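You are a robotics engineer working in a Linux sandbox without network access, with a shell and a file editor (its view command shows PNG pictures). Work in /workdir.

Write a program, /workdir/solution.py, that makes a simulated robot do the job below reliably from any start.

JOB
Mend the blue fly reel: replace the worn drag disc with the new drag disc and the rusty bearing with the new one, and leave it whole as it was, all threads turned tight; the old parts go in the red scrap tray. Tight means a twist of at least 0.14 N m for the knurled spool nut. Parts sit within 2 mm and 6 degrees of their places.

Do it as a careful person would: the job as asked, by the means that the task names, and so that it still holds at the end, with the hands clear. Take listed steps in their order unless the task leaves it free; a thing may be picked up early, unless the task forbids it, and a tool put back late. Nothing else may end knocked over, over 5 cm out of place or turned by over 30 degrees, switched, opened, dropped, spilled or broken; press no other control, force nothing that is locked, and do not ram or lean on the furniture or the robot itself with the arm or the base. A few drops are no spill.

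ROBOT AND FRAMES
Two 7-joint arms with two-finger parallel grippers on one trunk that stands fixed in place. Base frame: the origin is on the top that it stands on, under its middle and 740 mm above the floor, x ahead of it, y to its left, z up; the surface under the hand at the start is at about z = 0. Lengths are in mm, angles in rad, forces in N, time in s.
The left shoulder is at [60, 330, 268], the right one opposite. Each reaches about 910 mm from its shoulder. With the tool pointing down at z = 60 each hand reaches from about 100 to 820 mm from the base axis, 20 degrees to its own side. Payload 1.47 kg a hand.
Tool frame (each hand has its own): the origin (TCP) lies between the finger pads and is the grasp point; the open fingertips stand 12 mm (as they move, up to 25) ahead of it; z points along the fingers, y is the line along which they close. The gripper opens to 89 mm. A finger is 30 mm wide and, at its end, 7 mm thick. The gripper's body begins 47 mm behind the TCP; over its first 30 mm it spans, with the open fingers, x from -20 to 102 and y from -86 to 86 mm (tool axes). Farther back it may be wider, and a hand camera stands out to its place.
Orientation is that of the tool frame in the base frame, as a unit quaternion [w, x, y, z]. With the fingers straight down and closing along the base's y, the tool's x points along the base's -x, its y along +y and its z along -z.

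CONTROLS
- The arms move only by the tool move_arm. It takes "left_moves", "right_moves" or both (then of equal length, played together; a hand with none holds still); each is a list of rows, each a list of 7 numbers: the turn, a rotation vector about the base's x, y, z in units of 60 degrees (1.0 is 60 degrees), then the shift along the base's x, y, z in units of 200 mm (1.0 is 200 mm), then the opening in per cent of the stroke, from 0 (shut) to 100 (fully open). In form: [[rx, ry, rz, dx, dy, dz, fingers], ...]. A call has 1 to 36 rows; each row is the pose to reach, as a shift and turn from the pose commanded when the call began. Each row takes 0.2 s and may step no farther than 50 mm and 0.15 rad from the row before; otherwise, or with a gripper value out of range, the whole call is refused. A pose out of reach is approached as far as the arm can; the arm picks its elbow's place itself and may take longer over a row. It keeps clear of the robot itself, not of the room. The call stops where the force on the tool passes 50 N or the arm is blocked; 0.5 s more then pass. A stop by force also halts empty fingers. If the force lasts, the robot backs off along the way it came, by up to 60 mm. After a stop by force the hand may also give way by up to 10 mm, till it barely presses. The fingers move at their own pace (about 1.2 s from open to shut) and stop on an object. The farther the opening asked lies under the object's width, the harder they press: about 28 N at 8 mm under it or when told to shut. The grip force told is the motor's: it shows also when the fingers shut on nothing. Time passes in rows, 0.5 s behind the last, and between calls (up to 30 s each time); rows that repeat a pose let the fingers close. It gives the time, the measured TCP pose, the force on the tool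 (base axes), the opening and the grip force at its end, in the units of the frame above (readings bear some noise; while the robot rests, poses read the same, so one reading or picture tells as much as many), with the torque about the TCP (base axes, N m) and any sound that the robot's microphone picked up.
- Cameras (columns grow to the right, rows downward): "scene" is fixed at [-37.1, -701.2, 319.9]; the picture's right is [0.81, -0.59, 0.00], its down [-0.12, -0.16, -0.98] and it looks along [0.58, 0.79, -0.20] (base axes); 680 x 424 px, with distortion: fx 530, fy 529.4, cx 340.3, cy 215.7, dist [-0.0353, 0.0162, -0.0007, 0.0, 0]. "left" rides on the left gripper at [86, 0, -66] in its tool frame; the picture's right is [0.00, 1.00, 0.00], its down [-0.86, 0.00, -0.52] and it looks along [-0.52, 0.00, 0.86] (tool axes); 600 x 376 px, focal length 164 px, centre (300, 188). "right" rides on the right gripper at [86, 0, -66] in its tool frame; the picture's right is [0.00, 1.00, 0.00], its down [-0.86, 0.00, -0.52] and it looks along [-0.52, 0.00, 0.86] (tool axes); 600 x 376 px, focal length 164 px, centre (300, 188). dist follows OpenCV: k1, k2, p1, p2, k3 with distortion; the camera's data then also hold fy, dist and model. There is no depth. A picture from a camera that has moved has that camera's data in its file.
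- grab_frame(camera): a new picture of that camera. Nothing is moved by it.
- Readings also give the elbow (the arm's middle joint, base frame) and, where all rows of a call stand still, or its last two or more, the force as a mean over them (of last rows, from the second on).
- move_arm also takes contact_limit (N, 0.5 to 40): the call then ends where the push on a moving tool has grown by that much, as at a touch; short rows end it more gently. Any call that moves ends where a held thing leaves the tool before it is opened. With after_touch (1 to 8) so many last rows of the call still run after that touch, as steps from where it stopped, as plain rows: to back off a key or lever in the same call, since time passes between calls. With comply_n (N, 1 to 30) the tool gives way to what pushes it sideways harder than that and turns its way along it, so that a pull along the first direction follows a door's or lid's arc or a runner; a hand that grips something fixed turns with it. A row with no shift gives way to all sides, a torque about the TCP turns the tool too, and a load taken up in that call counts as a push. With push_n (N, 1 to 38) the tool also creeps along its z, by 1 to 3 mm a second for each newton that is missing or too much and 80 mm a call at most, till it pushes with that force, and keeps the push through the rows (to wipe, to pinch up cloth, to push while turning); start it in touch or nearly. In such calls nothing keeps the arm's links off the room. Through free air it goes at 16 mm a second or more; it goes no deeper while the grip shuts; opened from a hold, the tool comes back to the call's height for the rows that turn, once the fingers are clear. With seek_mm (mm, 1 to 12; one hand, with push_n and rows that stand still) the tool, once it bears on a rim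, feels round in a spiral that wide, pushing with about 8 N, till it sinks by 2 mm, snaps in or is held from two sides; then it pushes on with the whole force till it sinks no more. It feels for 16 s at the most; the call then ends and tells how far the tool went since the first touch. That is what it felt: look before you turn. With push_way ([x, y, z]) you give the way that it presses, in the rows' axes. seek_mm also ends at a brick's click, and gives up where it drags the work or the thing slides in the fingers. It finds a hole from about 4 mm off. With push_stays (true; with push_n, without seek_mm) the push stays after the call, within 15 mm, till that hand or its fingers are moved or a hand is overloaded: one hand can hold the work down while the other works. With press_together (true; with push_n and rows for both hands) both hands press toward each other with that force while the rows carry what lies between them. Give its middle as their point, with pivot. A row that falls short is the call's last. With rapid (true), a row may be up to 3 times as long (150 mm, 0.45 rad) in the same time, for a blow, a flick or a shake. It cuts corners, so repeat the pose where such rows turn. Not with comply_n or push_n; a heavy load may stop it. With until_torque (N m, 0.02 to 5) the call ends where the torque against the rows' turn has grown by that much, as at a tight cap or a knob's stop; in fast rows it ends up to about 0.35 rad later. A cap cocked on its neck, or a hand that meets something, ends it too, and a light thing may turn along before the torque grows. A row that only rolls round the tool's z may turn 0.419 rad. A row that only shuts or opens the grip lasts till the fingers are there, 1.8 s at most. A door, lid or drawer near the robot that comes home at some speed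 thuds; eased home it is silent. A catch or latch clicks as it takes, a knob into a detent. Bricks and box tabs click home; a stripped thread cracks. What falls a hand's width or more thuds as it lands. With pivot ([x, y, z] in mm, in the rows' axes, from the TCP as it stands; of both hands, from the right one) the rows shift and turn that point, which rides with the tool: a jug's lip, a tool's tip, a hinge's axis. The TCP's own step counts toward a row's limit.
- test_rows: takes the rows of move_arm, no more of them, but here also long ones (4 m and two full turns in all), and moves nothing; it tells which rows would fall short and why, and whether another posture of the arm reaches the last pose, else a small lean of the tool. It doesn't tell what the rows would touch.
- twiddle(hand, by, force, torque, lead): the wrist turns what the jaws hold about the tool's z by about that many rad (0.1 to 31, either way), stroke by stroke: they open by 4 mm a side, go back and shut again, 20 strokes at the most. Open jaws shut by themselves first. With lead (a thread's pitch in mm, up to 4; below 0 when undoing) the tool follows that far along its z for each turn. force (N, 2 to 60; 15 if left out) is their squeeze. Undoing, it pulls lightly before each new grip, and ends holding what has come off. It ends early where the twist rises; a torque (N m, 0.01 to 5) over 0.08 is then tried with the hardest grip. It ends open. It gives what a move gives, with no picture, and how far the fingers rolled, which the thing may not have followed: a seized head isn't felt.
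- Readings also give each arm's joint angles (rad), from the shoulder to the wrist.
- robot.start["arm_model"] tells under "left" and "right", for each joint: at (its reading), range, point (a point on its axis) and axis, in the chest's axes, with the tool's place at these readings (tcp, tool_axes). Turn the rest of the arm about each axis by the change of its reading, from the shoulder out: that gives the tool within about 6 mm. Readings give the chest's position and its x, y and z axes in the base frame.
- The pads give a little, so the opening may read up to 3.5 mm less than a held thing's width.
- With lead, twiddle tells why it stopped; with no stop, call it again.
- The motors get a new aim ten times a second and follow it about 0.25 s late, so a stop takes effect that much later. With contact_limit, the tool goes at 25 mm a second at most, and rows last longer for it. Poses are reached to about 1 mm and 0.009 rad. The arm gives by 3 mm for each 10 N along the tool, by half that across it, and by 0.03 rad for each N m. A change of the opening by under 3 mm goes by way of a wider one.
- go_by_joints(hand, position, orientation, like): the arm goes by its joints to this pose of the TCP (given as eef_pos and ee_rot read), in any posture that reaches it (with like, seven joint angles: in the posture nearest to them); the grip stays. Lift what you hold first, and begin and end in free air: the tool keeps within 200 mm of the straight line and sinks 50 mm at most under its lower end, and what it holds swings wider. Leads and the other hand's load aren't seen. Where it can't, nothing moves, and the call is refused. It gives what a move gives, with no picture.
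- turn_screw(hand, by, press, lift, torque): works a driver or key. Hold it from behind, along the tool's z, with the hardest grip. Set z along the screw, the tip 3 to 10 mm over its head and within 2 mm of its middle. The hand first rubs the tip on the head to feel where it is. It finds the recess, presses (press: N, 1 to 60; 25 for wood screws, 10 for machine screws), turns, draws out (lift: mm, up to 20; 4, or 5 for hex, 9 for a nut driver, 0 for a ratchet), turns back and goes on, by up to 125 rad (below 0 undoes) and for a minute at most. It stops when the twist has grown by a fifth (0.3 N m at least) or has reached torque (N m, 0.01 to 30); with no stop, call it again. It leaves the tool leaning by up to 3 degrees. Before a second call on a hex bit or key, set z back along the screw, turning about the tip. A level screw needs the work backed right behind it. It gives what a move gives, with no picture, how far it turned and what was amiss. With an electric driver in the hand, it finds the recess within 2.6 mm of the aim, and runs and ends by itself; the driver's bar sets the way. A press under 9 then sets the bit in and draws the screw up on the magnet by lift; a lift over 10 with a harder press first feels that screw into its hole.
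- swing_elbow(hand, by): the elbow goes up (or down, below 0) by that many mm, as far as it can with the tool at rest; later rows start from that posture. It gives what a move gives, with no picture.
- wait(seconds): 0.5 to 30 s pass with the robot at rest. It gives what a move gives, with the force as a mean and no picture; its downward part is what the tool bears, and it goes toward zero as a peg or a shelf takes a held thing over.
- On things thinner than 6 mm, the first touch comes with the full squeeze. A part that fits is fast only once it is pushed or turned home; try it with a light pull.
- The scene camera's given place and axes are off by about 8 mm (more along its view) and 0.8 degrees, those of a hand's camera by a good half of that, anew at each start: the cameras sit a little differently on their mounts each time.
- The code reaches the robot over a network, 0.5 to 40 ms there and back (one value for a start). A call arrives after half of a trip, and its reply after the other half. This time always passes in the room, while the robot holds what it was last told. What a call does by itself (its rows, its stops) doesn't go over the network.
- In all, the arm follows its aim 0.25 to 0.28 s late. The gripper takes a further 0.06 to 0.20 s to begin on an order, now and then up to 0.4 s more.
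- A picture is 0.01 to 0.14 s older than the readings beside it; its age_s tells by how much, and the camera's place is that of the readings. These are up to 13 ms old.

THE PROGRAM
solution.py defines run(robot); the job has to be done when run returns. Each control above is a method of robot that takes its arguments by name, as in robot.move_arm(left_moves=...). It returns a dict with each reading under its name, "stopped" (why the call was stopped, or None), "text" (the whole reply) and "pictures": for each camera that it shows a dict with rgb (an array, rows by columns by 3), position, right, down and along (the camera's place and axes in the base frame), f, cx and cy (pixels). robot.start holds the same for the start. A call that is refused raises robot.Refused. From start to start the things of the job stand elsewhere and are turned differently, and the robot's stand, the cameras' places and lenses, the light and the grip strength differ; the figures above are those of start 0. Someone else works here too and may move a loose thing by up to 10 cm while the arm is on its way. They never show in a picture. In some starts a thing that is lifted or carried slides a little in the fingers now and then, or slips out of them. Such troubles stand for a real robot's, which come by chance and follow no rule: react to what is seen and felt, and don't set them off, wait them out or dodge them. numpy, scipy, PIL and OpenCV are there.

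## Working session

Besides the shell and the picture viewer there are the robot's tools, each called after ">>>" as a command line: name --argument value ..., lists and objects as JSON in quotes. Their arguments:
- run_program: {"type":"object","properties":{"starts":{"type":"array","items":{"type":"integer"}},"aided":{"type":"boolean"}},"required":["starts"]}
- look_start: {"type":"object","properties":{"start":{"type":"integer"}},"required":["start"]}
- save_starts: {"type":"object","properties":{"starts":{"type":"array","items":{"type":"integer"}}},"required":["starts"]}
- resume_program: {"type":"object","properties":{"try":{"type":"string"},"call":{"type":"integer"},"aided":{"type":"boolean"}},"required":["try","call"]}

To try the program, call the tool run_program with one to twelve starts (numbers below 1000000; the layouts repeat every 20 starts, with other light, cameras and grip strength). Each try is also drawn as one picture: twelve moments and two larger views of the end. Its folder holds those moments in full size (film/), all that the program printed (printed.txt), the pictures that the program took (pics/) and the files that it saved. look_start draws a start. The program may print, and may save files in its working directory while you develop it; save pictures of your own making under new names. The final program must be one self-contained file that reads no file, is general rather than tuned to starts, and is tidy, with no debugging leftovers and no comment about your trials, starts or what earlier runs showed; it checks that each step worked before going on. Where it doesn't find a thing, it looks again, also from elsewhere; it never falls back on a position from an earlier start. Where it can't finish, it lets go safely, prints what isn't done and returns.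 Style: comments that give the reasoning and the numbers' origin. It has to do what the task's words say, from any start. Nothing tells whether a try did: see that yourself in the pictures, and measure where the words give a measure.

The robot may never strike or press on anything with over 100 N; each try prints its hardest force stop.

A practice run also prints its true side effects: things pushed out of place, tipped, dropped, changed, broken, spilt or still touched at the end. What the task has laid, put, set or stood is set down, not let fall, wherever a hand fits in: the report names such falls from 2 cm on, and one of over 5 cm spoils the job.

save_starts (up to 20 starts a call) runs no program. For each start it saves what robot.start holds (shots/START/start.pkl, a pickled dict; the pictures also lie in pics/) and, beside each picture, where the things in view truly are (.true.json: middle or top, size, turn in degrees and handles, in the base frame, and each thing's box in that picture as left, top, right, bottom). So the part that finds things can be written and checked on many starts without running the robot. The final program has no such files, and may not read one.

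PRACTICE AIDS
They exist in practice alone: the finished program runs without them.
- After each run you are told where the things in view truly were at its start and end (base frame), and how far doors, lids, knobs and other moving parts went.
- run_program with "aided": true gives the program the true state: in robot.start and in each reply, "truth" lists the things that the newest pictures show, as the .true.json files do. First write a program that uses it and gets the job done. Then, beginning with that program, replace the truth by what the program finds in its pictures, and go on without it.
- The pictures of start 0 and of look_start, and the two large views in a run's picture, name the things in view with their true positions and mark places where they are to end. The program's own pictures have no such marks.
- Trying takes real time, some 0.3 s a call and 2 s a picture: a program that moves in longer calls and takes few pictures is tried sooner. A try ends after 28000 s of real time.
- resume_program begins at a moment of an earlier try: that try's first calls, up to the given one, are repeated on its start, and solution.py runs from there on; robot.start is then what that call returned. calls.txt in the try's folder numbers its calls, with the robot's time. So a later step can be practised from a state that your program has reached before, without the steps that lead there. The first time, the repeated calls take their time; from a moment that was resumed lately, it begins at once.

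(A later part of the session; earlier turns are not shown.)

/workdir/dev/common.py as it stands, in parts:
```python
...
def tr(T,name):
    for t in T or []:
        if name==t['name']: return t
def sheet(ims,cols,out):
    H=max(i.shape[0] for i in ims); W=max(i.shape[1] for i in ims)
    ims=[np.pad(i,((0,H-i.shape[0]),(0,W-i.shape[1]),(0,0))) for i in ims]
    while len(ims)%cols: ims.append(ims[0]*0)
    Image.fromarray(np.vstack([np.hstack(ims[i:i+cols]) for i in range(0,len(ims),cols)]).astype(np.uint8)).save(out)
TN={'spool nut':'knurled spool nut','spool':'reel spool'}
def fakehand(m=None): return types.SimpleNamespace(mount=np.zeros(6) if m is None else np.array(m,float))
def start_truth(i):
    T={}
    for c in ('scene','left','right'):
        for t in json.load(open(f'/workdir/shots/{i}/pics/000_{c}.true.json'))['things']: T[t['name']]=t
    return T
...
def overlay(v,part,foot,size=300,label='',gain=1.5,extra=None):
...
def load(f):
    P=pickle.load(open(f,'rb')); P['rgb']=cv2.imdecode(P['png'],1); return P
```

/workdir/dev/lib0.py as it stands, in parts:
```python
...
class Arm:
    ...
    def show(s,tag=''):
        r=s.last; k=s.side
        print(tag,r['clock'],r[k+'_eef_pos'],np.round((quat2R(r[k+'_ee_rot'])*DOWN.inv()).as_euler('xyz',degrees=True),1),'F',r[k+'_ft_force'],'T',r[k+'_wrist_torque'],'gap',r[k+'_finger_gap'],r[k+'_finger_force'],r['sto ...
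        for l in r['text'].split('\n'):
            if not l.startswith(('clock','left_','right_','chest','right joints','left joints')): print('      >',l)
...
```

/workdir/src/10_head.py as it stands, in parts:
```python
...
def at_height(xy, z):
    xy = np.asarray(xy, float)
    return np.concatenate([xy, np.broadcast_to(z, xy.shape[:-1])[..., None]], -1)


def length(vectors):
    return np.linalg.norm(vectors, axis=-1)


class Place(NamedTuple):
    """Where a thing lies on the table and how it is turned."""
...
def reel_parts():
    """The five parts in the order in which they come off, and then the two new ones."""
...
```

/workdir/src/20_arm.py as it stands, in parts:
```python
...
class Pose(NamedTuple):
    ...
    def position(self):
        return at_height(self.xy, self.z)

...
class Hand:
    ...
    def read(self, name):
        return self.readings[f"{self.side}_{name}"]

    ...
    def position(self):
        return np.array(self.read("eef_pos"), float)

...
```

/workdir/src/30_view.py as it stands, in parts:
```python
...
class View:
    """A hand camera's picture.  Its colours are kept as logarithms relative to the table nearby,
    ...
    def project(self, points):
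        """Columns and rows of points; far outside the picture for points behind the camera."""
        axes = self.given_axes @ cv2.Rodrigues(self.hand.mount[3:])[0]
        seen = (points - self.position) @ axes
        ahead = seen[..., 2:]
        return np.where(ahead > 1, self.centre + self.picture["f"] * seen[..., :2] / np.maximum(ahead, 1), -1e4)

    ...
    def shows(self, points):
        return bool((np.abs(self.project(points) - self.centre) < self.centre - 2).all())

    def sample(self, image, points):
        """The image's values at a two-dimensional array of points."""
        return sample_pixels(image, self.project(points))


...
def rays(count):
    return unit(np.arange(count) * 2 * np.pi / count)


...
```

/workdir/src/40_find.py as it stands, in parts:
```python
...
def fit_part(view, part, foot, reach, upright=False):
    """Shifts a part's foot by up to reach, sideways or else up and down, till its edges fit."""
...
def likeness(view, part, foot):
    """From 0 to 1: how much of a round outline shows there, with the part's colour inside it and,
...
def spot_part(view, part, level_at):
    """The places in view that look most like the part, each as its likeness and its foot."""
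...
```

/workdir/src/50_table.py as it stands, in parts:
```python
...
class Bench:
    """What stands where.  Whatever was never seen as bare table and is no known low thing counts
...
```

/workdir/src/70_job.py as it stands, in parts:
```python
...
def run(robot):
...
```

View /workdir/runs/010_start3/film.png

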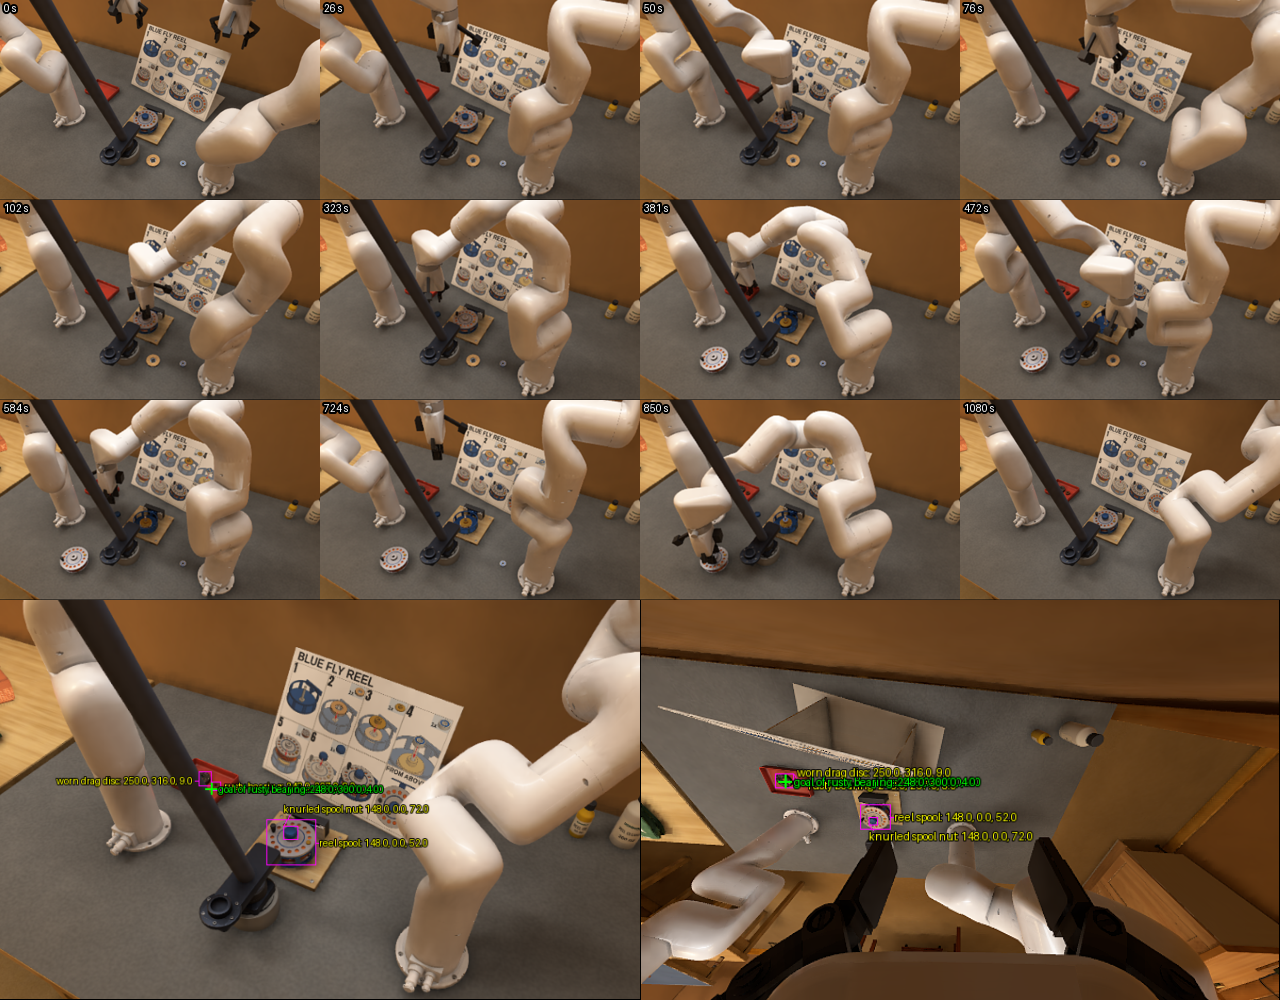

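```bash
cd /workdir && dev/seg 010_start3 252 262 330; echo ...; dev/seg 010_start3 281 292 330; echo ...; dev/seg 010_start3 581 624 300 | cut -c1-300
```

```text
[252 605] PIC v021 search 
[252 605]    sees spool nut [153.0, 149.0, 0.0] e[-1.2, -0.1] | (unseen spool [-115.0, 150.0, 24.0] t0) | rusty bearing [248.0, 266.0, 4.0] e[0.3, -1.5] | worn drag disc [252.0, 314.0, 4.0] e[1.7, -1.9] | new bearing [53.0, -206.0, 0.0] e[-4.5, -0.3] | tray [248.0, 298.0] e[0.3, -2.3]
[252 605] FIT right new bearing
[252 605] PRESENT right new bearing
[252 605] PICK right new bearing
[252 605] REST right
[254 610]   . r right_m=20 [412.0, -46.4, 500.2] h85 F [-0.2, 0.3, 0.1] g 30.2 el [127.0, -285.0, 554.0] 
[255 614]   . r right_m=13 [478.2, -291.2, 500.9] h5 F [-1.3, 0.5, -0.6] g 30.2 el [105.0, -324.0, 560.0] 
[256 615]   . l left_mo=1 [479.7, 293.4, 501.0] h-5 F [-0.2, -0.5, -0.3] g 35.5 el [106.0, 328.0, 564.0] 
[257 615]   test  23, 24, 25, 26, 27, 28, 29, 30 (row 23: the arm would meet the other arm; short by 28.0 mm and 0.0 rad; no clear posture reaches the last pose from here; it does with the tool turned by [-0.262, 0.0, 0.0] rad about the base axes)
[258 615]   test 0, 21, 22, 23, 24, 25, 26, 27, 28, 29, 30 (row 16: the arm is stretched; short by 30.0 mm and 0.175 rad; no clear posture reaches the last pose from here; it does with the tool turned by [-0.262, 0.0, 0.0] rad about the base axes)
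[259 615]   test short: row 26, 27, 28, 29, 30 (row 26: the arm would meet the other arm; short by 63.0 mm and 0.0 rad; no clear posture reaches the last pose from here; it does with the tool turned by [-0.122, 0.227, 0.0] rad about the base axes)
[260 615]   test , 21, 22, 23, 24, 25, 26, 27, 28, 29, 30 (row 16: the arm is stretched; short by 22.0 mm and 0.122 rad; no clear posture reaches the last pose from here; it does with the tool turned by [-0.227, 0.14, 0.0] rad about the base axes)
[261 615]   test , 24, 25, 26, 27, 28, 29, 30 (row 23: the arm would meet the other arm; short by 33.0 mm and 0.0 rad; no clear posture reaches the last pose from here; it does with the tool turned by [-0.227, -0.122, 0.0] rad about the base axes)
[262 615]   test t: row 25, 26, 27, 28, 29, 30 (row 25: the arm would meet the other arm; short by 26.0 mm and 0.0 rad; no clear posture reaches the last pose from here; it does with the tool turned by [-0.262, -0.07, 0.0] rad about the base axes)
...
[281 615]   test  23, 24, 25, 26, 27, 28, 29, 30 (row 22: the arm would meet the other arm; short by 17.0 mm and 0.0 rad; no clear posture reaches the last pose from here; it does with the tool turned by [-0.524, 0.0, 0.0] rad about the base axes)
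[282 615]   test 3, 24, 25, 26, 27, 28, 29, 30 (row 22: the arm would meet the other arm; short by 17.0 mm and 0.0 rad; no clear posture reaches the last pose from here; it does with the tool turned by [-0.524, 0.017, 0.0] rad about the base axes)
[283 615]   test , 24, 25, 26, 27, 28, 29, 30 (row 22: the arm would meet the other arm; short by 16.0 mm and 0.0 rad; no clear posture reaches the last pose from here; it does with the tool turned by [-0.454, -0.262, 0.0] rad about the base axes)
[284 615]   test 3, 24, 25, 26, 27, 28, 29, 30 (row 23: the arm would meet the other arm; short by 19.0 mm and 0.0 rad; no clear posture reaches the last pose from here; it does with the tool turned by [-0.454, 0.262, 0.0] rad about the base axes)
[284 615] !! pick Setback('the left hand cannot get to [  53. -206.]')
[284 615] !! present Setback('the left hand cannot get to [  53. -206.]')
[284 615] !! fit Setback('the left hand cannot get to [  53. -206.]')
[284 615] RECOVER left new bearing
[284 615] SEARCH left new bearing [53.0, -206.0]
[285 615]   test left hand would fall short: row 27, 28, 29 (row 27: the arm would meet the other arm; short by 36.0 mm and 0.0 rad; no clear posture reaches the last pose from here)
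[286 615]   test left hand would fall short: row 26, 27, 28, 29 (row 26: the arm would meet the other arm; short by 27.0 mm and 0.0 rad; no clear posture reaches the last pose from here)
[287 615]   test ort: row 21, 22, 23, 24, 25 (row 21: the arm would meet the other arm; short by 20.0 mm and 0.017 rad; no clear posture reaches the last pose from here; it does with the tool turned by [-0.506, -0.14, 0.0] rad about the base axes)
[288 615]   test left hand would fall short: row 25, 26, 27, 28, 29, 30 (row 25: the arm would meet the other arm; short by 14.0 mm and 0.0 rad; no clear posture reaches the last pose from here)
[289 615]   test left hand would fall short: row 21, 22, 23, 24, 25 (row 21: the arm would meet the other arm; short by 15.0 mm and 0.017 rad; no clear posture reaches the last pose from here)
[290 615]   test left hand would fall short: row 21, 22, 23, 24 (row 21: the arm would meet the other arm; short by 28.0 mm and 0.035 rad; no clear posture reaches the last pose from here)
[291 615]   test left hand would fall short: row 22, 23, 24 (row 22: the arm would meet the other arm; short by 25.0 mm and 0.035 rad; no clear posture reaches the last pose from here)
[292 615]   test left hand would fall short: row 21, 22, 23 (row 21: the arm would meet the other arm; short by 28.0 mm and 0.052 rad; no clear posture reaches the last pose from here)
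...
[581 760] PIC v030 search 
[581 760]    sees spool nut [153.0, 149.0, 0.0] e[-1.2, -0.5] | (unseen spool [-115.0, 150.0, 24.0] t0) | rusty bearing [249.0, 266.0, 4.0] e[0.5, -0.9] | worn drag disc [252.0, 315.0, 4.0] e[1.7, -1.5] | new bearing [53.0, -206.0, 0.0] e[-4.3, -0.4] | tray [248.0, 299.0] e[0.2, -1.5]
[581 760] FIT right new bearing
[581 760] PRESENT right new bearing
[581 760] PICK right new bearing
[581 760] REST right
[583 766]   . r right_m=20 [410.5, -43.6, 498.9] h85 F [0.0, 0.1, 0.4] g 30.0 el [201.0, -329.0, 530.0] 
[584 769]   . r right_m=13 [478.2, -292.7, 500.8] h5 F [-1.0, 0.5, -0.1] g 30.0 el [135.0, -409.0, 544.0] 
[585 770]   . l left_mo=1 [480.3, 292.0, 500.6] h-5 F [-1.3, 0.3, 0.2] g 35.5 el [108.0, 328.0, 563.0] 
[586 770]   test left hand would fall short: row 28, 29, 30 (row 28: the arm would meet the robot's body; short by 23.0 mm and 0.0 rad; another posture of the arm reaches the last pose)
[587 770]   test left hand would fall short: row 14, 15, 16, 17, 18, 19, 20, 21, 27, 28, 29, 30 (row 14: the arm is stretched; short by 33.0 mm and 0.07 rad; another posture of the arm reaches the last pose)
[588 770]   test left hand would fall short: row 14, 15, 16, 17, 18, 19, 20, 21, 27, 28, 29, 30 (row 14: the arm is stretched; short by 33.0 mm and 0.07 rad; another posture of the arm reaches the last pose)
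[589 770]   test left hand would fall short: row 16, 17, 18, 19, 20, 21, 22, 23, 28, 29, 30 (row 16: the arm is stretched; short by 30.0 mm and 0.175 rad; another posture of the arm reaches the last pose)
[590 770]   test left hand would fall short: row 16, 17, 18, 19, 20, 21, 22, 23, 28, 29, 30 (row 16: the arm is stretched; short by 30.0 mm and 0.175 rad; another posture of the arm reaches the last pose)
[591 770]   test left hand would fall short: row 29, 30 (row 29: the arm would meet the other arm; short by 16.0 mm and 0.0 rad; another posture of the arm reaches the last pose)
[592 770]   test left hand would fall short: row 29, 30 (row 29: the arm would meet the other arm; short by 27.0 mm and 0.0 rad; another posture of the arm reaches the last pose)
[593 770]   test , 17, 18, 19, 20, 21, 22, 23, 28, 29, 30 (row 16: the arm is stretched; short by 22.0 mm and 0.122 rad; no clear posture reaches the last pose from here; it does with the tool turned by [-0.07, 0.244, 0.0] rad about the base axes)
[594 770]   test left hand would fall short: row 28, 29, 30 (row 28: the arm would meet the other arm; short by 7.0 mm and 0.0 rad; another posture of the arm reaches the last pose)
[595 770]   test left hand would fall short: row 28, 29, 30 (row 28: the arm would meet the other arm; short by 10.0 mm and 0.0 rad; another posture of the arm reaches the last pose)
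[596 770]   test left hand would fall short: row 28, 29, 30 (row 28: the arm would meet the other arm; short by 7.0 mm and 0.0 rad; another posture of the arm reaches the last pose)
[597 770]   test left hand would fall short: row 14, 15, 16, 17, 18, 19, 20, 27, 28, 29, 30 (row 14: the arm is stretched; short by 11.0 mm and 0.017 rad; another posture of the arm reaches the last pose)
[598 770]   test left hand would fall short: row 14, 15, 16, 17, 18, 19, 20, 27, 28, 29, 30 (row 14: the arm is stretched; short by 11.0 mm and 0.017 rad; another posture of the arm reaches the last pose)
[599 770]   test  would fall short: row 30 (row 30: the arm would meet the robot's body; short by 29.0 mm and 0.0 rad; no clear posture reaches the last pose from here; it does with the tool turned by [-0.122, -0.227, 0.0] rad about the base axes)
[601 776]   . l left_mo=20 [50.9, -91.5, 500.6] h-135 F [0.0, -0.4, -0.3] g 35.5 el [57.0, 280.0, 561.0] 
[602 778]   . l left_mo=12 [53.8, -206.3, 116.0] h-135 F [-0.4, -1.8, 1.3] g 35.5 el [74.0, 181.0, 523.0] 
[604 779] PIC v031 hover 
[604 779]    sees new bearing [57.0, -207.0, 0.0] e[-0.2, -0.6]
[605 781]   . l left_mo=1 [57.9, -206.9, 117.2] h-135 F [0.0, 0.8, -0.1] g 35.5 el [73.0, 183.0, 528.0] 
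[606 785]   . l left_mo=16 contact=6 [57.4, -209.2, 40.6] h-135 F [0.4, 0.0, 0.9] g 35.5 el [78.0, 144.0, 502.0] 
[607 785]   . l left_mo=1 [57.5, -206.3, 39.0] h-135 F [-0.2, 1.1, -0.1] g 35.5 el [80.0, 146.0, 502.0] 
[608 786]   . l left_mo=3 contact=6 [57.1, -206.0, 29.1] h-135 F [-0.1, -0.2, 0.1] g 35.5 el [80.0, 140.0, 500.0]  left hand out of reach, approached as far as the arm can: row 3 (row 3: the arm would meet the robot's body; short by 3.0 mm and 0.0 rad)
[609 787]   . l left_mo=1 [56.6, -206.5, 29.4] h-135 F [0.0, 0.1, 0.5] g 35.5 el [78.0, 140.0, 497.0] 
[610 788]   . l left_mo=1 [56.6, -206.4, 29.4] h-135 F [-0.3, -0.3, 0.1] g 35.5 el [78.0, 142.0, 494.0] 
[611 789]   . l left_mo=1 [56.6, -206.4, 29.4] h-135 F [0.0, -0.1, 0.9] g 35.5 el [78.0, 142.0, 494.0] 
[612 789]   . l left_mo=1 [56.6, -206.4, 29.4] h-135 F [-0.4, -1.1, 0.2] g 35.5 el [78.0, 142.0, 494.0] 
[613 790]   . l left_mo=1 [56.6, -206.4, 29.4] h-135 F [0.4, -0.3, 0.2] g 35.5 el [78.0, 142.0, 494.0] 
[614 791]   . l left_mo=1 [56.6, -206.4, 29.4] h-135 F [0.1, 0.1, -0.2] g 35.5 el [78.0, 142.0, 494.0] 
[615 792]   . l left_mo=1 [56.6, -206.4, 29.4] h-135 F [-0.2, 0.2, 0.3] g 35.5 el [78.0, 142.0, 494.0] 
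[616 792]   . l left_mo=1 [56.6, -206.4, 29.4] h-135 F [-0.5, -0.4, 0.7] g 35.5 el [78.0, 142.0, 494.0] 
[617 793]   . l left_mo=1 [56.6, -206.4, 29.4] h-135 F [0.2, 0.0, 0.4] g 35.5 el [78.0, 142.0, 494.0] 
[618 794]   . l left_mo=1 [56.6, -206.4, 29.4] h-135 F [-0.1, 0.7, -0.2] g 35.5 el [78.0, 142.0, 494.0] 
[619 795]   . l left_mo=1 [56.6, -206.4, 29.4] h-135 F [-0.1, 0.2, 0.7] g 22.0 el [78.0, 142.0, 494.0] 
[620 800]   . l left_mo=10 contact=20 [56.3, -204.6, 140.6] h-135 F [0.4, -0.9, 0.3] g 22.0 el [74.0, 191.0, 531.0] 
[622 802]   . l left_mo=7 [147.1, -0.3, 120.4] h-120 F [0.4, 0.2, -0.1] g 22.0 el [50.0, 352.0, 567.0] 
[624 803] PIC v032 present HELD true offset [-0.7, -0.2] dz -0.8 tilt 0 yaw -96.0
```

```bash
cd /workdir && ls shots | tr '\n' ' '; cat > dev/t_lay.py <<'EOF'
exec(open('/workdir/dev/common.py').read())
for i in range(20):
    try: T=start_truth(i)
    except Exception as e: print(i,'none'); continue
    def g(n):
        t=T.get(n); 
        if not t: return '   ?    '
        c=t.get('centre') or t.get('top'); return '(%4d,%4d)'%(c[0],c[1])
    print(i,'reel',g('reel spool'),'bear',g('new bearing'),'disc',g('new drag disc'),'tray',g('scrap tray'),T.get('scrap tray',{}).get('yaw'),'leaf',g('reel leaflet'),[ (n[:12],g(n)) for n in T if n not in ('reel spool','new bearing','new drag disc','scrap tray','reel leaflet','knurled spool nut')][:3])
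EOF
python dev/t_lay.py; python - <<'EOF'
import pickle
s=pickle.load(open('/workdir/shots/3/start.pkl','rb'))
import json
m=s['arm_model']['right']
print(type(m)); print(json.dumps(m,default=str)[:1800])
EOF
```

```text
0 1 10 11 12 13 14 15 16 17 19 2 3 4 5 6 7 8 9 0 reel ( 348,   0) bear ( 354, 125) disc ( 364,-241) tray ( 448, 300) -93.0 leaf ( 598, -26) [('red scrap tr', '( 448, 300)')]
1 reel ( 248,   0) bear ( 218,-255) disc ( 225,-166) tray ( 348, 300) -93.0 leaf ( 499,-112) [('red scrap tr', '( 348, 300)')]
2 reel ( 198,-100) bear (  12,-176) disc ( 197,-309) tray ( 298, 200) -93.0 leaf ( 479,-121) [('red scrap tr', '( 298, 200)'), ('reel oil bot', '( 528,-620)'), ('reel cleaner', '( 548,-710)')]
3 reel ( 148,   0) bear (  57,-206) disc (  19,-103) tray ( 248, 300) -93.0 leaf ( 416, -17) [('red scrap tr', '( 248, 300)'), ('reel oil bot', '( 478,-520)')]
4 reel ( 298,   0) bear ( 229,-182) disc ( 309,-347) tray ( 398, 300) -93.0 leaf ( 551,-153) [('red scrap tr', '( 398, 300)')]
5 reel ( 298,   0) bear ( 283,-166) disc ( 158, -33) tray ( 398, 300) -93.0 leaf ( 524,-162) [('red scrap tr', '( 398, 300)')]
6 reel ( 148, -50) bear ( 258,-230) disc ( 153,-232) tray ( 248, 250) -93.0 leaf ( 401,-141) [('red scrap tr', '( 248, 250)'), ('reel cleaner', '( 498,-660)'), ('reel oil bot', '( 478,-570)')]
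7 reel ( 500,  48) bear ( 682, 201) disc ( 692,-156) tray ( 200, 148) -3.0 leaf ( 529, 353) [('red scrap tr', '( 200, 148)')]
8 reel ( 248,-100) bear ( 317,-343) disc ( 322,-434) tray ( 348, 200) -93.0 leaf ( 510,-114) [('red scrap tr', '( 348, 200)'), ('reel oil bot', '( 578,-620)'), ('reel cleaner', '( 598,-710)')]
9 reel ( 500,  48) bear ( 735, -30) disc ( 536, -93) tray ( 200, 148) -3.0 leaf ( 425, 336) [('red scrap tr', '( 200, 148)')]
10 reel ( 198, -50) bear ( 206,-178) disc ( 300,-187) tray ( 298, 250) -93.0 leaf ( 498,-160) [('red scrap tr', '( 298, 250)')]
11 reel ( 248,  50) bear ( 228,-154) disc ( 351,-136) tray ( 348, 350) -93.0 leaf ( 531,  12) [('red scrap tr', '( 348, 350)')]
12 reel ( 248, -50) bear ( 347,-189) disc ( 199,-222) tray ( 348, 250) -93.0 leaf ( 554,-131) [('red scrap tr', '( 348, 250)')]
13 reel ( 248,-150) bear ( 165, -64) disc ( 212,-322) tray ( 348, 150) -93.0 leaf ( 513,-190) [('red scrap tr', '( 348, 150)')]
14 reel ( 248,   0) bear ( 315,-126) disc ( 224,-193) tray ( 348, 300) -93.0 leaf ( 526, -29) [('red scrap tr', '( 348, 300)'), ('reel oil bot', '( 578,-520)')]
15 reel ( 298,-100) bear ( 450,-232) disc ( 420,-309) tray ( 398, 200) -93.0 leaf ( 596,-151) [('red scrap tr', '( 398, 200)')]
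16 reel ( 298, -50) bear ( 447,-222) disc ( 259,-218) tray ( 398, 250) -93.0 leaf ( 606, -21) [('red scrap tr', '( 398, 250)')]
17 reel ( 298,  50) bear ( 304,-104) disc ( 197,-275) tray ( 398, 350) -93.0 leaf ( 570,  17) [('red scrap tr', '( 398, 350)')]
18 none
19 reel ( 248,-150) bear ( 154,-187) disc ( 292,-300) tray ( 348, 150) -93.0 leaf ( 524,-126) [('red scrap tr', '( 348, 150)')]
<class 'dict'>
{"at": [1.35298, -0.62832, -0.77283, 2.12302, -0.42429, 1.5043, -2.42688], "range": [[-3.05433, 3.05433], [-2.02458, 2.05949], [-3.05433, 3.05433], [-0.05236, 3.15905], [-3.05433, 3.05433], [-1.65806, 3.10669], [-3.05433, 3.05433]], "point": [[60.0, -330.0, 0.0], [60.0, -330.0, 0.0], [22.8, -498.1, 237.1], [65.1, -476.4, 259.2], [347.6, -273.3, 307.0], [347.6, -273.3, 307.0], [405.1, -223.5, 210.1]], "axis": [[0.0, 0.0, 1.0], [-0.9764, 0.2161, 0.0], [-0.127, -0.5738, 0.8091], [-0.577, 0.7062, 0.4103], [0.7535, 0.6541, -0.0661], [-0.6555, 0.7552, -0.0005], [0.0005, -0.0002, -1.0]], "slides": [false, false, false, false, false, false, false], "tcp": [405.2, -223.6, 60.3], "tool_axes": [[-1.0, -0.0001, -0.0005], [-0.0001, 1.0, -0.0002], [0.0005, -0.0002, -1.0]]}
```

```bash
cd /workdir && cat runs/007_start3/printed.txt | cut -c1-260 | head -70
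```

```text
go 2.9 [436.2, 300.4, 542.3] [-0.3  0.2 90.3] F [0.4, -0.7, 0.2] T [0.05, 0.01, 0.0] gap 88.8 0.0 None
go 5.8 [400.0, -200.7, 330.2] [  0.2  -0.1 -90.3] F [-0.5, -0.2, 0.1] T [0.02, -0.01, -0.02] gap 88.8 0.0 None
go_by_joints 7.3 [330.3, -199.6, 150.1] [  0.   0. -90.] F [0.2, 0.2, 0.1] T [0.03, 0.0, 0.03] gap 88.8 0.0 None
go_by_joints 82.8 [57.4, -206.1, 99.4] [ -0.    0.2 -90.2] F [-0.1, 0.6, 0.4] T [-0.03, -0.02, 0.01] gap 88.8 0.0 None
pic x57
   T {'name': 'new drag disc', 'centre': [19.0, -103.0, 5.0], 'size': [50.0, 50.0, 9.0], 'yaw': -53.0, 'tilt': 0, 'foot_top_z': [0.0, 9.0]}
   T {'name': 'new bearing', 'centre': [57.0, -206.0, 4.0], 'size': [22.0, 22.0, 7.0], 'yaw': -110.0, 'tilt': 0, 'foot_top_z': [0.0, 7.0]}
   T {'name': 'reel spool', 'centre': [148.0, 0.0, 52.0], 'size': [100.0, 100.0, 48.0], 'yaw': -90.0, 'tilt': 0, 'foot_top_z': [28.0, 76.0]}
   T {'name': 'knurled spool nut', 'centre': [148.0, 0.0, 72.0], 'size': [28.0, 28.0, 12.0], 'yaw': -90.0, 'tilt': 0, 'foot_top_z': [66.0, 78.0]}
go_by_joints 84.0 [12.0, -176.3, 100.1] [  0.   -0.2 -90.2] F [-0.3, 0.2, 0.6] T [0.02, -0.03, -0.01] gap 88.8 0.0 None
pic x12
   T {'name': 'new drag disc', 'centre': [19.0, -103.0, 5.0], 'size': [50.0, 50.0, 9.0], 'yaw': -53.0, 'tilt': 0, 'foot_top_z': [0.0, 9.0]}
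   T {'name': 'new bearing', 'centre': [57.0, -206.0, 4.0], 'size': [22.0, 22.0, 7.0], 'yaw': -110.0, 'tilt': 0, 'foot_top_z': [0.0, 7.0]}
   T {'name': 'reel spool', 'centre': [148.0, 0.0, 52.0], 'size': [100.0, 100.0, 48.0], 'yaw': -90.0, 'tilt': 0, 'foot_top_z': [28.0, 76.0]}
```

```bash
cd /workdir && cat > dev/t_data.py <<'EOF'
exec(open('/workdir/dev/common.py').read())
from collections import defaultdict
def state(P):
    parts=reel_parts(); b=Bench(parts)
    for p,(n,on,xy,lv) in zip(parts,P['parts']): p.on_spindle,p.xy,p.level=on,xy,lv
    b.reel=P['reel'] and Place(*P['reel']); b.tray=P['tray'] and Place(*P['tray'])
    return b
if __name__=='__main__':
    good=defaultdict(list); bad=defaultdict(list)
    for f in sorted(sum((glob.glob(a+'/v*.pkl') for a in sys.argv[1:]),[])):
        P=load(f); v=View(P,fakehand(P['mount'])); b=state(P); nm=f.split('/')[1].replace('_start','.')+'/'+f[-7:-4]
        if not P['truth']: continue
        for p in b.parts:
            if p.on_spindle or p.name==P['held']: continue
            t=tr(P['truth'],TN.get(p.name,p.name))
            c=spot_part(v,p,b.level_at); tol=25 if not np.any(P['mount']) else 10
            ok=[l for l,ft in c if t and length(ft[:2]-t['centre'][:2])<tol]
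            if t and length(v.position[:2]-t['centre'][:2])<1.0*v.position[2]: good[p.name].append((max(ok,default=0),nm,int(v.position[2])))
            for l,ft in c:
                if l>0.3 and not(t and length(ft[:2]-t['centre'][:2])<tol):
                    o=min([x for x in P['truth'] if 'centre' in x],key=lambda x:length(ft[:2]-x['centre'][:2]))
                    bad[p.name].append((l,nm,o['name'][-9:] if length(ft[:2]-o['centre'][:2])<30 else str(np.round(ft[:2])),int(ft[2])))
    for n in good:
        print('==',n,len(good[n]),'median %.2f'%np.median([g[0] for g in good[n]]))
        print('  low :',' '.join('%.2f:%s@%d'%g for g in sorted(good[n])[:10]))
        print('  false:',' '.join('%.2f:%s=%s@%d'%g for g in sorted(bad[n],reverse=True)[:10]))
EOF
time python dev/t_data.py runs/009_start1 runs/010_start*
```

```text
== new drag disc 34 median 0.92
  low : 0.00:010.15/003@234 0.00:010.15/008@171 0.00:010.3/005@176 0.00:010.3/007@181 0.16:009.1/003@234 0.16:010.1/003@235 0.18:010.9/008@176 0.30:010.1/008@175 0.34:009.1/008@176 0.58:010.9/003@235
  false: 0.61:010.15/012=[266. -31.]@10 0.60:009.1/017=[321.  74.]@10 0.56:010.3/011=[113.  60.]@10 0.55:010.15/009=[341. -32.]@10 0.54:009.1/015=[321.  74.]@10 0.54:009.1/014=drag disc@0 0.53:010.9/014=[447.   3.]@10 0.51:010.15/001=[ 381. -157.]@0 0.51:010.1/013=[216.  70.]@10 0.51:010.3/009=[112.  72.]@10
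== new bearing 45 median 0.90
  low : 0.00:009.1/003@234 0.00:010.1/003@235 0.00:010.15/003@234 0.00:010.15/008@171 0.00:010.15/015@172 0.00:010.15/016@173 0.00:010.3/003@233 0.00:010.3/007@181 0.00:010.3/022@393 0.00:010.3/025@393
  false: 0.82:010.3/020=spool nut@0 0.82:010.3/025=spool nut@0 0.81:010.3/028=spool nut@0 0.79:010.9/011=spool nut@0 0.75:010.3/022=spool nut@0 0.73:010.9/010=spool nut@0 0.73:010.3/018=spool nut@0 0.73:010.9/016=drag disc@33 0.72:010.3/019=spool nut@0 0.71:010.9/021=spool nut@0
== spool nut 73 median 0.97
  low : 0.00:009.1/009@231 0.00:009.1/013@229 0.00:009.1/015@229 0.00:009.1/017@230 0.00:009.1/019@233 0.00:009.1/021@230 0.00:009.1/023@231 0.00:010.1/012@239 0.00:010.1/036@393 0.00:010.15/011@241
  false: 0.70:010.15/012=[315. -62.]@25 0.63:010.3/012=[159.  36.]@25 0.63:010.1/035=[230.  41.]@25 0.60:010.3/030=[132.  35.]@25 0.59:010.3/030=[210.  -8.]@10 0.59:010.3/021=[209.  -9.]@10 0.58:010.15/015=drag disc@25 0.58:010.1/025=[262. -36.]@25 0.58:010.3/027=[210. -10.]@10 0.58:010.3/018=[181.  15.]@25
== rusty bearing 45 median 1.00
  low : 0.00:010.1/035@296 0.00:010.1/043@175 0.00:010.15/028@173 0.00:010.3/035@210 0.67:010.3/037@181 0.92:009.1/020@175 0.96:010.3/020@182 0.96:010.3/026@181 0.98:009.1/012@176 0.98:010.3/023@183
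  false: 0.66:010.1/010=[188. 346.]@0 0.65:010.1/010=[187. 251.]@0 0.64:010.1/041=[329. -32.]@10 0.63:010.15/010=[241. 154.]@0 0.63:010.1/013=[179. 211.]@0 0.63:010.15/010=[241. 248.]@0 0.63:010.15/026=[ 260. -180.]@10 0.62:010.15/012=[235. 287.]@0 0.61:010.1/041=[302. -15.]@10 0.61:010.3/012=[ 80. 208.]@0
== worn drag disc 28 median 0.89
  low : 0.00:010.1/035@296 0.00:010.1/036@393 0.00:010.3/023@183 0.00:010.3/037@181 0.16:010.15/028@173 0.43:010.3/020@182 0.49:010.3/017@182 0.77:010.1/034@291 0.81:010.1/043@175 0.87:010.3/022@393
  false: 0.59:010.1/037=[  60. -212.]@0 0.57:010.1/037=[ 123. -419.]@0 0.56:010.3/025=[-45. 275.]@0 0.55:010.1/036=[ 156. -368.]@0 0.54:010.3/022=[138. 370.]@0 0.53:010.3/022=[-45. 280.]@0 0.52:010.1/036=[ -37. -266.]@0 0.51:010.3/012=[207.  24.]@10 0.51:010.3/028=[-50. 277.]@0 0.50:010.15/012=[361. -74.]@10
== clutch plate 13 median 0.98
  low : 0.65:010.3/011@236 0.71:010.9/011@231 0.87:010.3/015@175 0.90:010.9/017@177 0.91:010.1/011@184 0.92:010.3/016@179 0.98:010.15/017@184 0.98:010.3/012@234 0.98:010.3/017@182 1.00:010.1/014@185
  false: 
== spool 21 median 0.60
  low : 0.00:010.1/012@239 0.00:010.1/034@291 0.00:010.1/035@296 0.00:010.1/036@393 0.00:010.3/021@297 0.00:010.3/024@296 0.00:010.3/027@296 0.00:010.3/030@298 0.00:010.9/012@232 0.08:010.9/009@230
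  false: 0.57:010.15/011=crap tray@4 0.53:010.15/021=[ 351. -144.]@10 0.52:010.3/028=[149.  30.]@25 0.51:010.15/012=drag disc@4 0.49:010.1/013=drag disc@4 0.46:010.15/018=[ 294. -137.]@10 0.45:010.3/025=[149.  30.]@25 0.44:010.3/015=[94.  8.]@10 0.43:010.9/016=drag disc@25 0.43:010.1/019=tch plate@25
real	1m39.023s
user	1m37.315s
sys	0m2.937s
```

```bash
cd /workdir && cat > dev/show.py <<'EOF'
# show.py out.png part:run.start/NNN ...
import sys; sys.argv,args=sys.argv[:1],sys.argv[1:]
__name__='x'; exec(open('/workdir/dev/t_data.py').read())
ims=[]
for a in args[1:]:
    n,r=a.split(':'); d,k=r.split('/'); P=load(f"/workdir/runs/{d.replace('.','_start')}/v{k}.pkl"); v=View(P,fakehand(P['mount'])); b=state(P)
    p=[p for p in b.parts if p.name.replace(' ','').startswith(n) and (n!='spool' or p.name=='spool')][0]; t=tr(P['truth'],TN.get(p.name,p.name))
    foot=np.array([*t['centre'][:2],t['foot_top_z'][0]]) if t else p.foot; g=fit_part(v,p,foot,4)
    ims.append(overlay(v,p,g,200,f"{r} {likeness(v,p,g):.2f}"))
sheet(ims,6,args[0])
EOF
python dev/show.py /tmp/a.png spool:010.1/012 spool:010.1/034 spool:010.1/035 spool:010.1/036 spool:010.3/021 spool:010.9/012 spool:010.9/009 spoolnut:009.1/009 spoolnut:010.1/036 spoolnut:010.15/011 newb:010.15/015 newb:010.3/022 newb:010.3/007 newb:010.15/008 newd:010.15/008 newd:010.3/005 newd:010.9/008 newd:010.1/008 rusty:010.1/035 rusty:010.1/043 worn:010.3/023 worn:010.3/020 worn:010.1/036 spoolnut:010.3/020
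```

```text
(no output)
```

View /tmp/a.png

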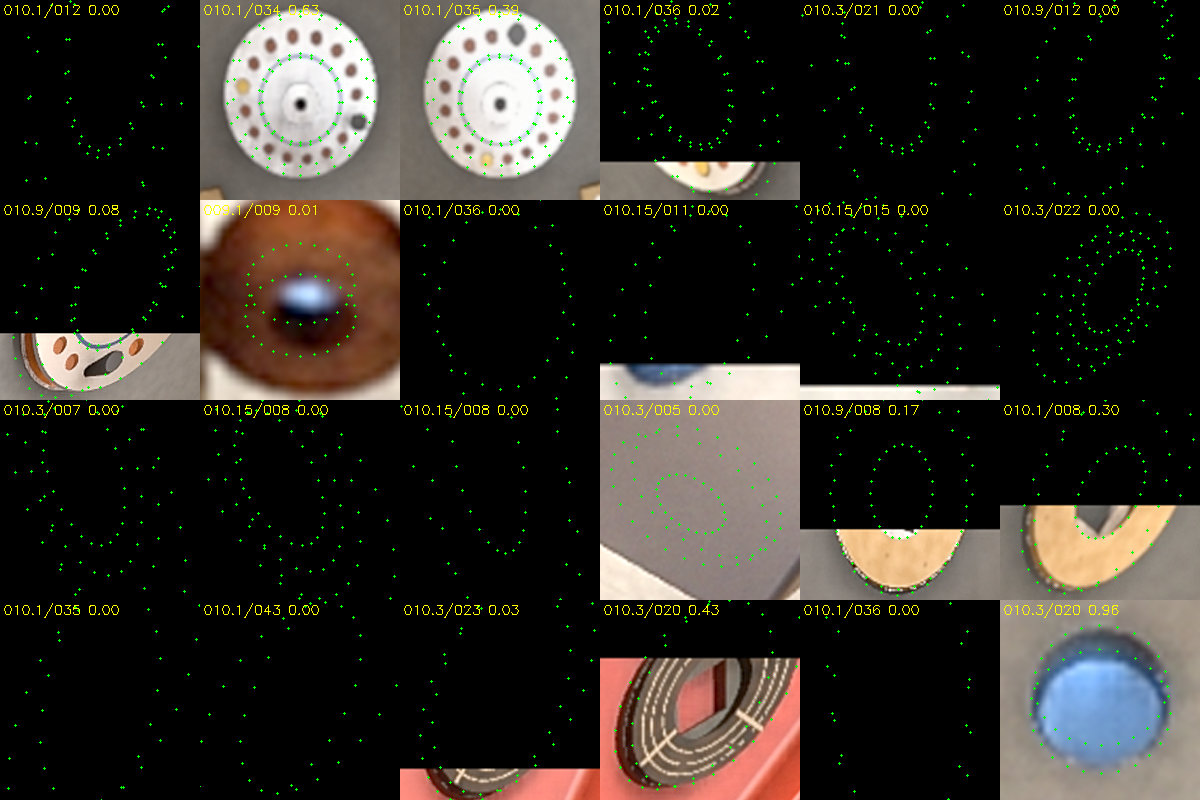

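```bash
cd /workdir && cat > dev/t_col.py <<'EOF'
import sys; sys.argv,args=sys.argv[:1],sys.argv[1:]
__name__='x'; exec(open('/workdir/dev/t_data.py').read())
R=defaultdict(list)
for f in sorted(sum((glob.glob(a+'/v*.pkl') for a in args),[])):
    P=load(f)
    if not np.any(P['mount']): continue
    v=View(P,fakehand(P['mount'])); b=state(P)
    for p in b.parts:
        t=tr(P['truth'],TN.get(p.name,p.name))
        if not t or p.name==P['held']: continue
        foot=np.array([*t['centre'][:2],t['foot_top_z'][0]])
        if any(length(np.subtract(x['centre'][:2],foot[:2]))<5 and x['foot_top_z'][1]>t['foot_top_z'][1] for x in P['truth'] if 'centre' in x and 'tray' not in x['name']) and p.name!='spool': continue
        pts=foot+at_height(p.radius*rays(8),p.face)
        if not v.shows(pts) or v.project(pts)[:,1].max()>(150 if P['held'] else 215): continue
        g=fit_part(v,p,foot,4)
        for band in {'spool':[(14,24),(30,34),(43,48)],'new bearing':[(0,3),(4.2,5.5),(6,8.5),(9,10.5)],'spool nut':[(0,3),(6,8.5),(0,11)]}.get(p.name,[p.band]):
            c=v.sample(v.colours,g+at_height(np.linspace(*band,5)[:,None,None]*rays(48),p.face)).reshape(-1,3)
            R[p.name,band,foot[2]>6].append(np.median(c,0))
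for k in sorted(R):
    a=np.array(R[k]); print(k,len(a),' | '.join(' '.join('%.2f'%x for x in np.percentile(a[:,i],[0,10,50,90,100])) for i in range(3)))
EOF
python dev/t_col.py runs/009_start1 runs/010_start*; python dev/show.py /tmp/a.png newb:010.3/031 newb:010.3/021 newb:010.1/021 newb:010.1/033 newb:010.9/020 newb:010.9/021 newb:010.9/023 newb:010.15/020 newb:010.15/021 newb:010.15/022 newb:010.15/024 newb:010.3/033
```

```text
('clutch plate', (11, 21), np.False_) 9 -0.10 -0.08 0.08 0.59 0.68 | 0.71 1.02 1.22 1.40 1.40 | 0.26 0.29 0.33 0.35 0.35
('clutch plate', (11, 21), np.True_) 16 -0.29 -0.24 0.02 0.83 0.83 | 0.50 0.53 1.11 1.28 1.31 | 0.22 0.23 0.28 0.32 0.34
('new bearing', (0, 3), np.False_) 34 -1.11 -0.91 -0.44 -0.02 0.20 | -0.50 -0.01 0.12 0.52 0.82 | -0.10 -0.03 -0.01 0.03 0.07
('new bearing', (0, 3), np.True_) 8 -0.25 -0.24 -0.16 0.48 0.52 | -0.11 -0.07 0.08 0.13 0.14 | -0.07 -0.07 -0.05 -0.01 -0.01
('new bearing', (4.2, 5.5), np.False_) 34 0.19 0.25 0.65 0.81 1.11 | -0.21 -0.13 -0.05 -0.01 0.06 | -0.10 -0.08 -0.03 -0.02 0.00
('new bearing', (4.2, 5.5), np.True_) 8 0.01 0.05 0.23 0.66 0.84 | -0.16 -0.13 -0.05 0.03 0.05 | -0.08 -0.07 -0.03 -0.02 -0.02
('new bearing', (6, 8.5), np.False_) 34 0.06 0.12 0.34 0.46 0.57 | -0.74 -0.55 -0.25 -0.10 -0.03 | -0.12 -0.11 -0.09 -0.06 -0.05
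('new bearing', (6, 8.5), np.True_) 8 -0.31 -0.24 0.20 0.44 0.68 | -0.56 -0.55 -0.18 0.00 0.12 | -0.10 -0.09 -0.07 -0.03 -0.03
('new bearing', (9, 10.5), np.False_) 34 0.20 0.25 0.64 0.82 1.09 | -0.14 -0.10 -0.05 -0.01 0.07 | -0.07 -0.07 -0.03 -0.02 -0.00
('new bearing', (9, 10.5), np.True_) 8 0.13 0.17 0.33 0.80 0.89 | -0.15 -0.15 -0.02 0.11 0.14 | -0.08 -0.08 -0.03 -0.01 0.01
('new drag disc', (13, 23), np.False_) 18 -0.63 0.33 0.47 0.53 0.58 | -0.01 0.48 0.56 0.61 0.61 | -0.05 0.06 0.07 0.07 0.08
('new drag disc', (13, 23), np.True_) 6 -0.06 0.04 0.18 0.49 0.56 | 0.50 0.50 0.55 0.59 0.61 | 0.05 0.05 0.05 0.07 0.07
('rusty bearing', (5, 10), np.False_) 39 -0.65 -0.58 -0.54 -0.45 -0.38 | 0.80 0.84 0.88 0.92 1.01 | -0.14 -0.12 -0.10 -0.08 -0.07
('spool', (14, 24), np.False_) 9 0.07 0.23 0.40 1.01 1.04 | -0.15 -0.14 0.16 0.23 0.27 | -0.02 -0.01 -0.01 -0.00 0.00
('spool', (30, 34), np.False_) 9 0.15 0.26 0.40 0.95 0.99 | -0.13 -0.12 0.21 0.26 0.28 | -0.02 -0.02 -0.02 -0.01 0.00
('spool', (43, 48), np.False_) 9 0.22 0.34 0.43 0.96 0.98 | -0.12 -0.12 0.17 0.24 0.27 | -0.02 -0.02 -0.01 0.00 0.00
('spool nut', (0, 3), np.False_) 41 -0.48 -0.27 0.09 0.35 0.61 | -1.16 -1.09 -0.93 -0.68 -0.59 | -0.02 -0.01 0.01 0.03 0.04
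('spool nut', (0, 11), np.False_) 41 -0.48 -0.27 0.09 0.34 0.60 | -1.15 -1.08 -0.93 -0.68 -0.59 | -0.02 -0.01 0.00 0.03 0.04
('spool nut', (6, 8.5), np.False_) 41 -0.48 -0.29 0.04 0.29 0.51 | -1.15 -1.09 -0.93 -0.68 -0.58 | -0.02 -0.01 0.00 0.03 0.04
('worn drag disc', (13, 23), np.False_) 22 -0.80 -0.67 -0.58 -0.48 -0.46 | 0.26 0.27 0.29 0.37 0.38 | -0.04 -0.03 -0.01 -0.01 -0.00
```

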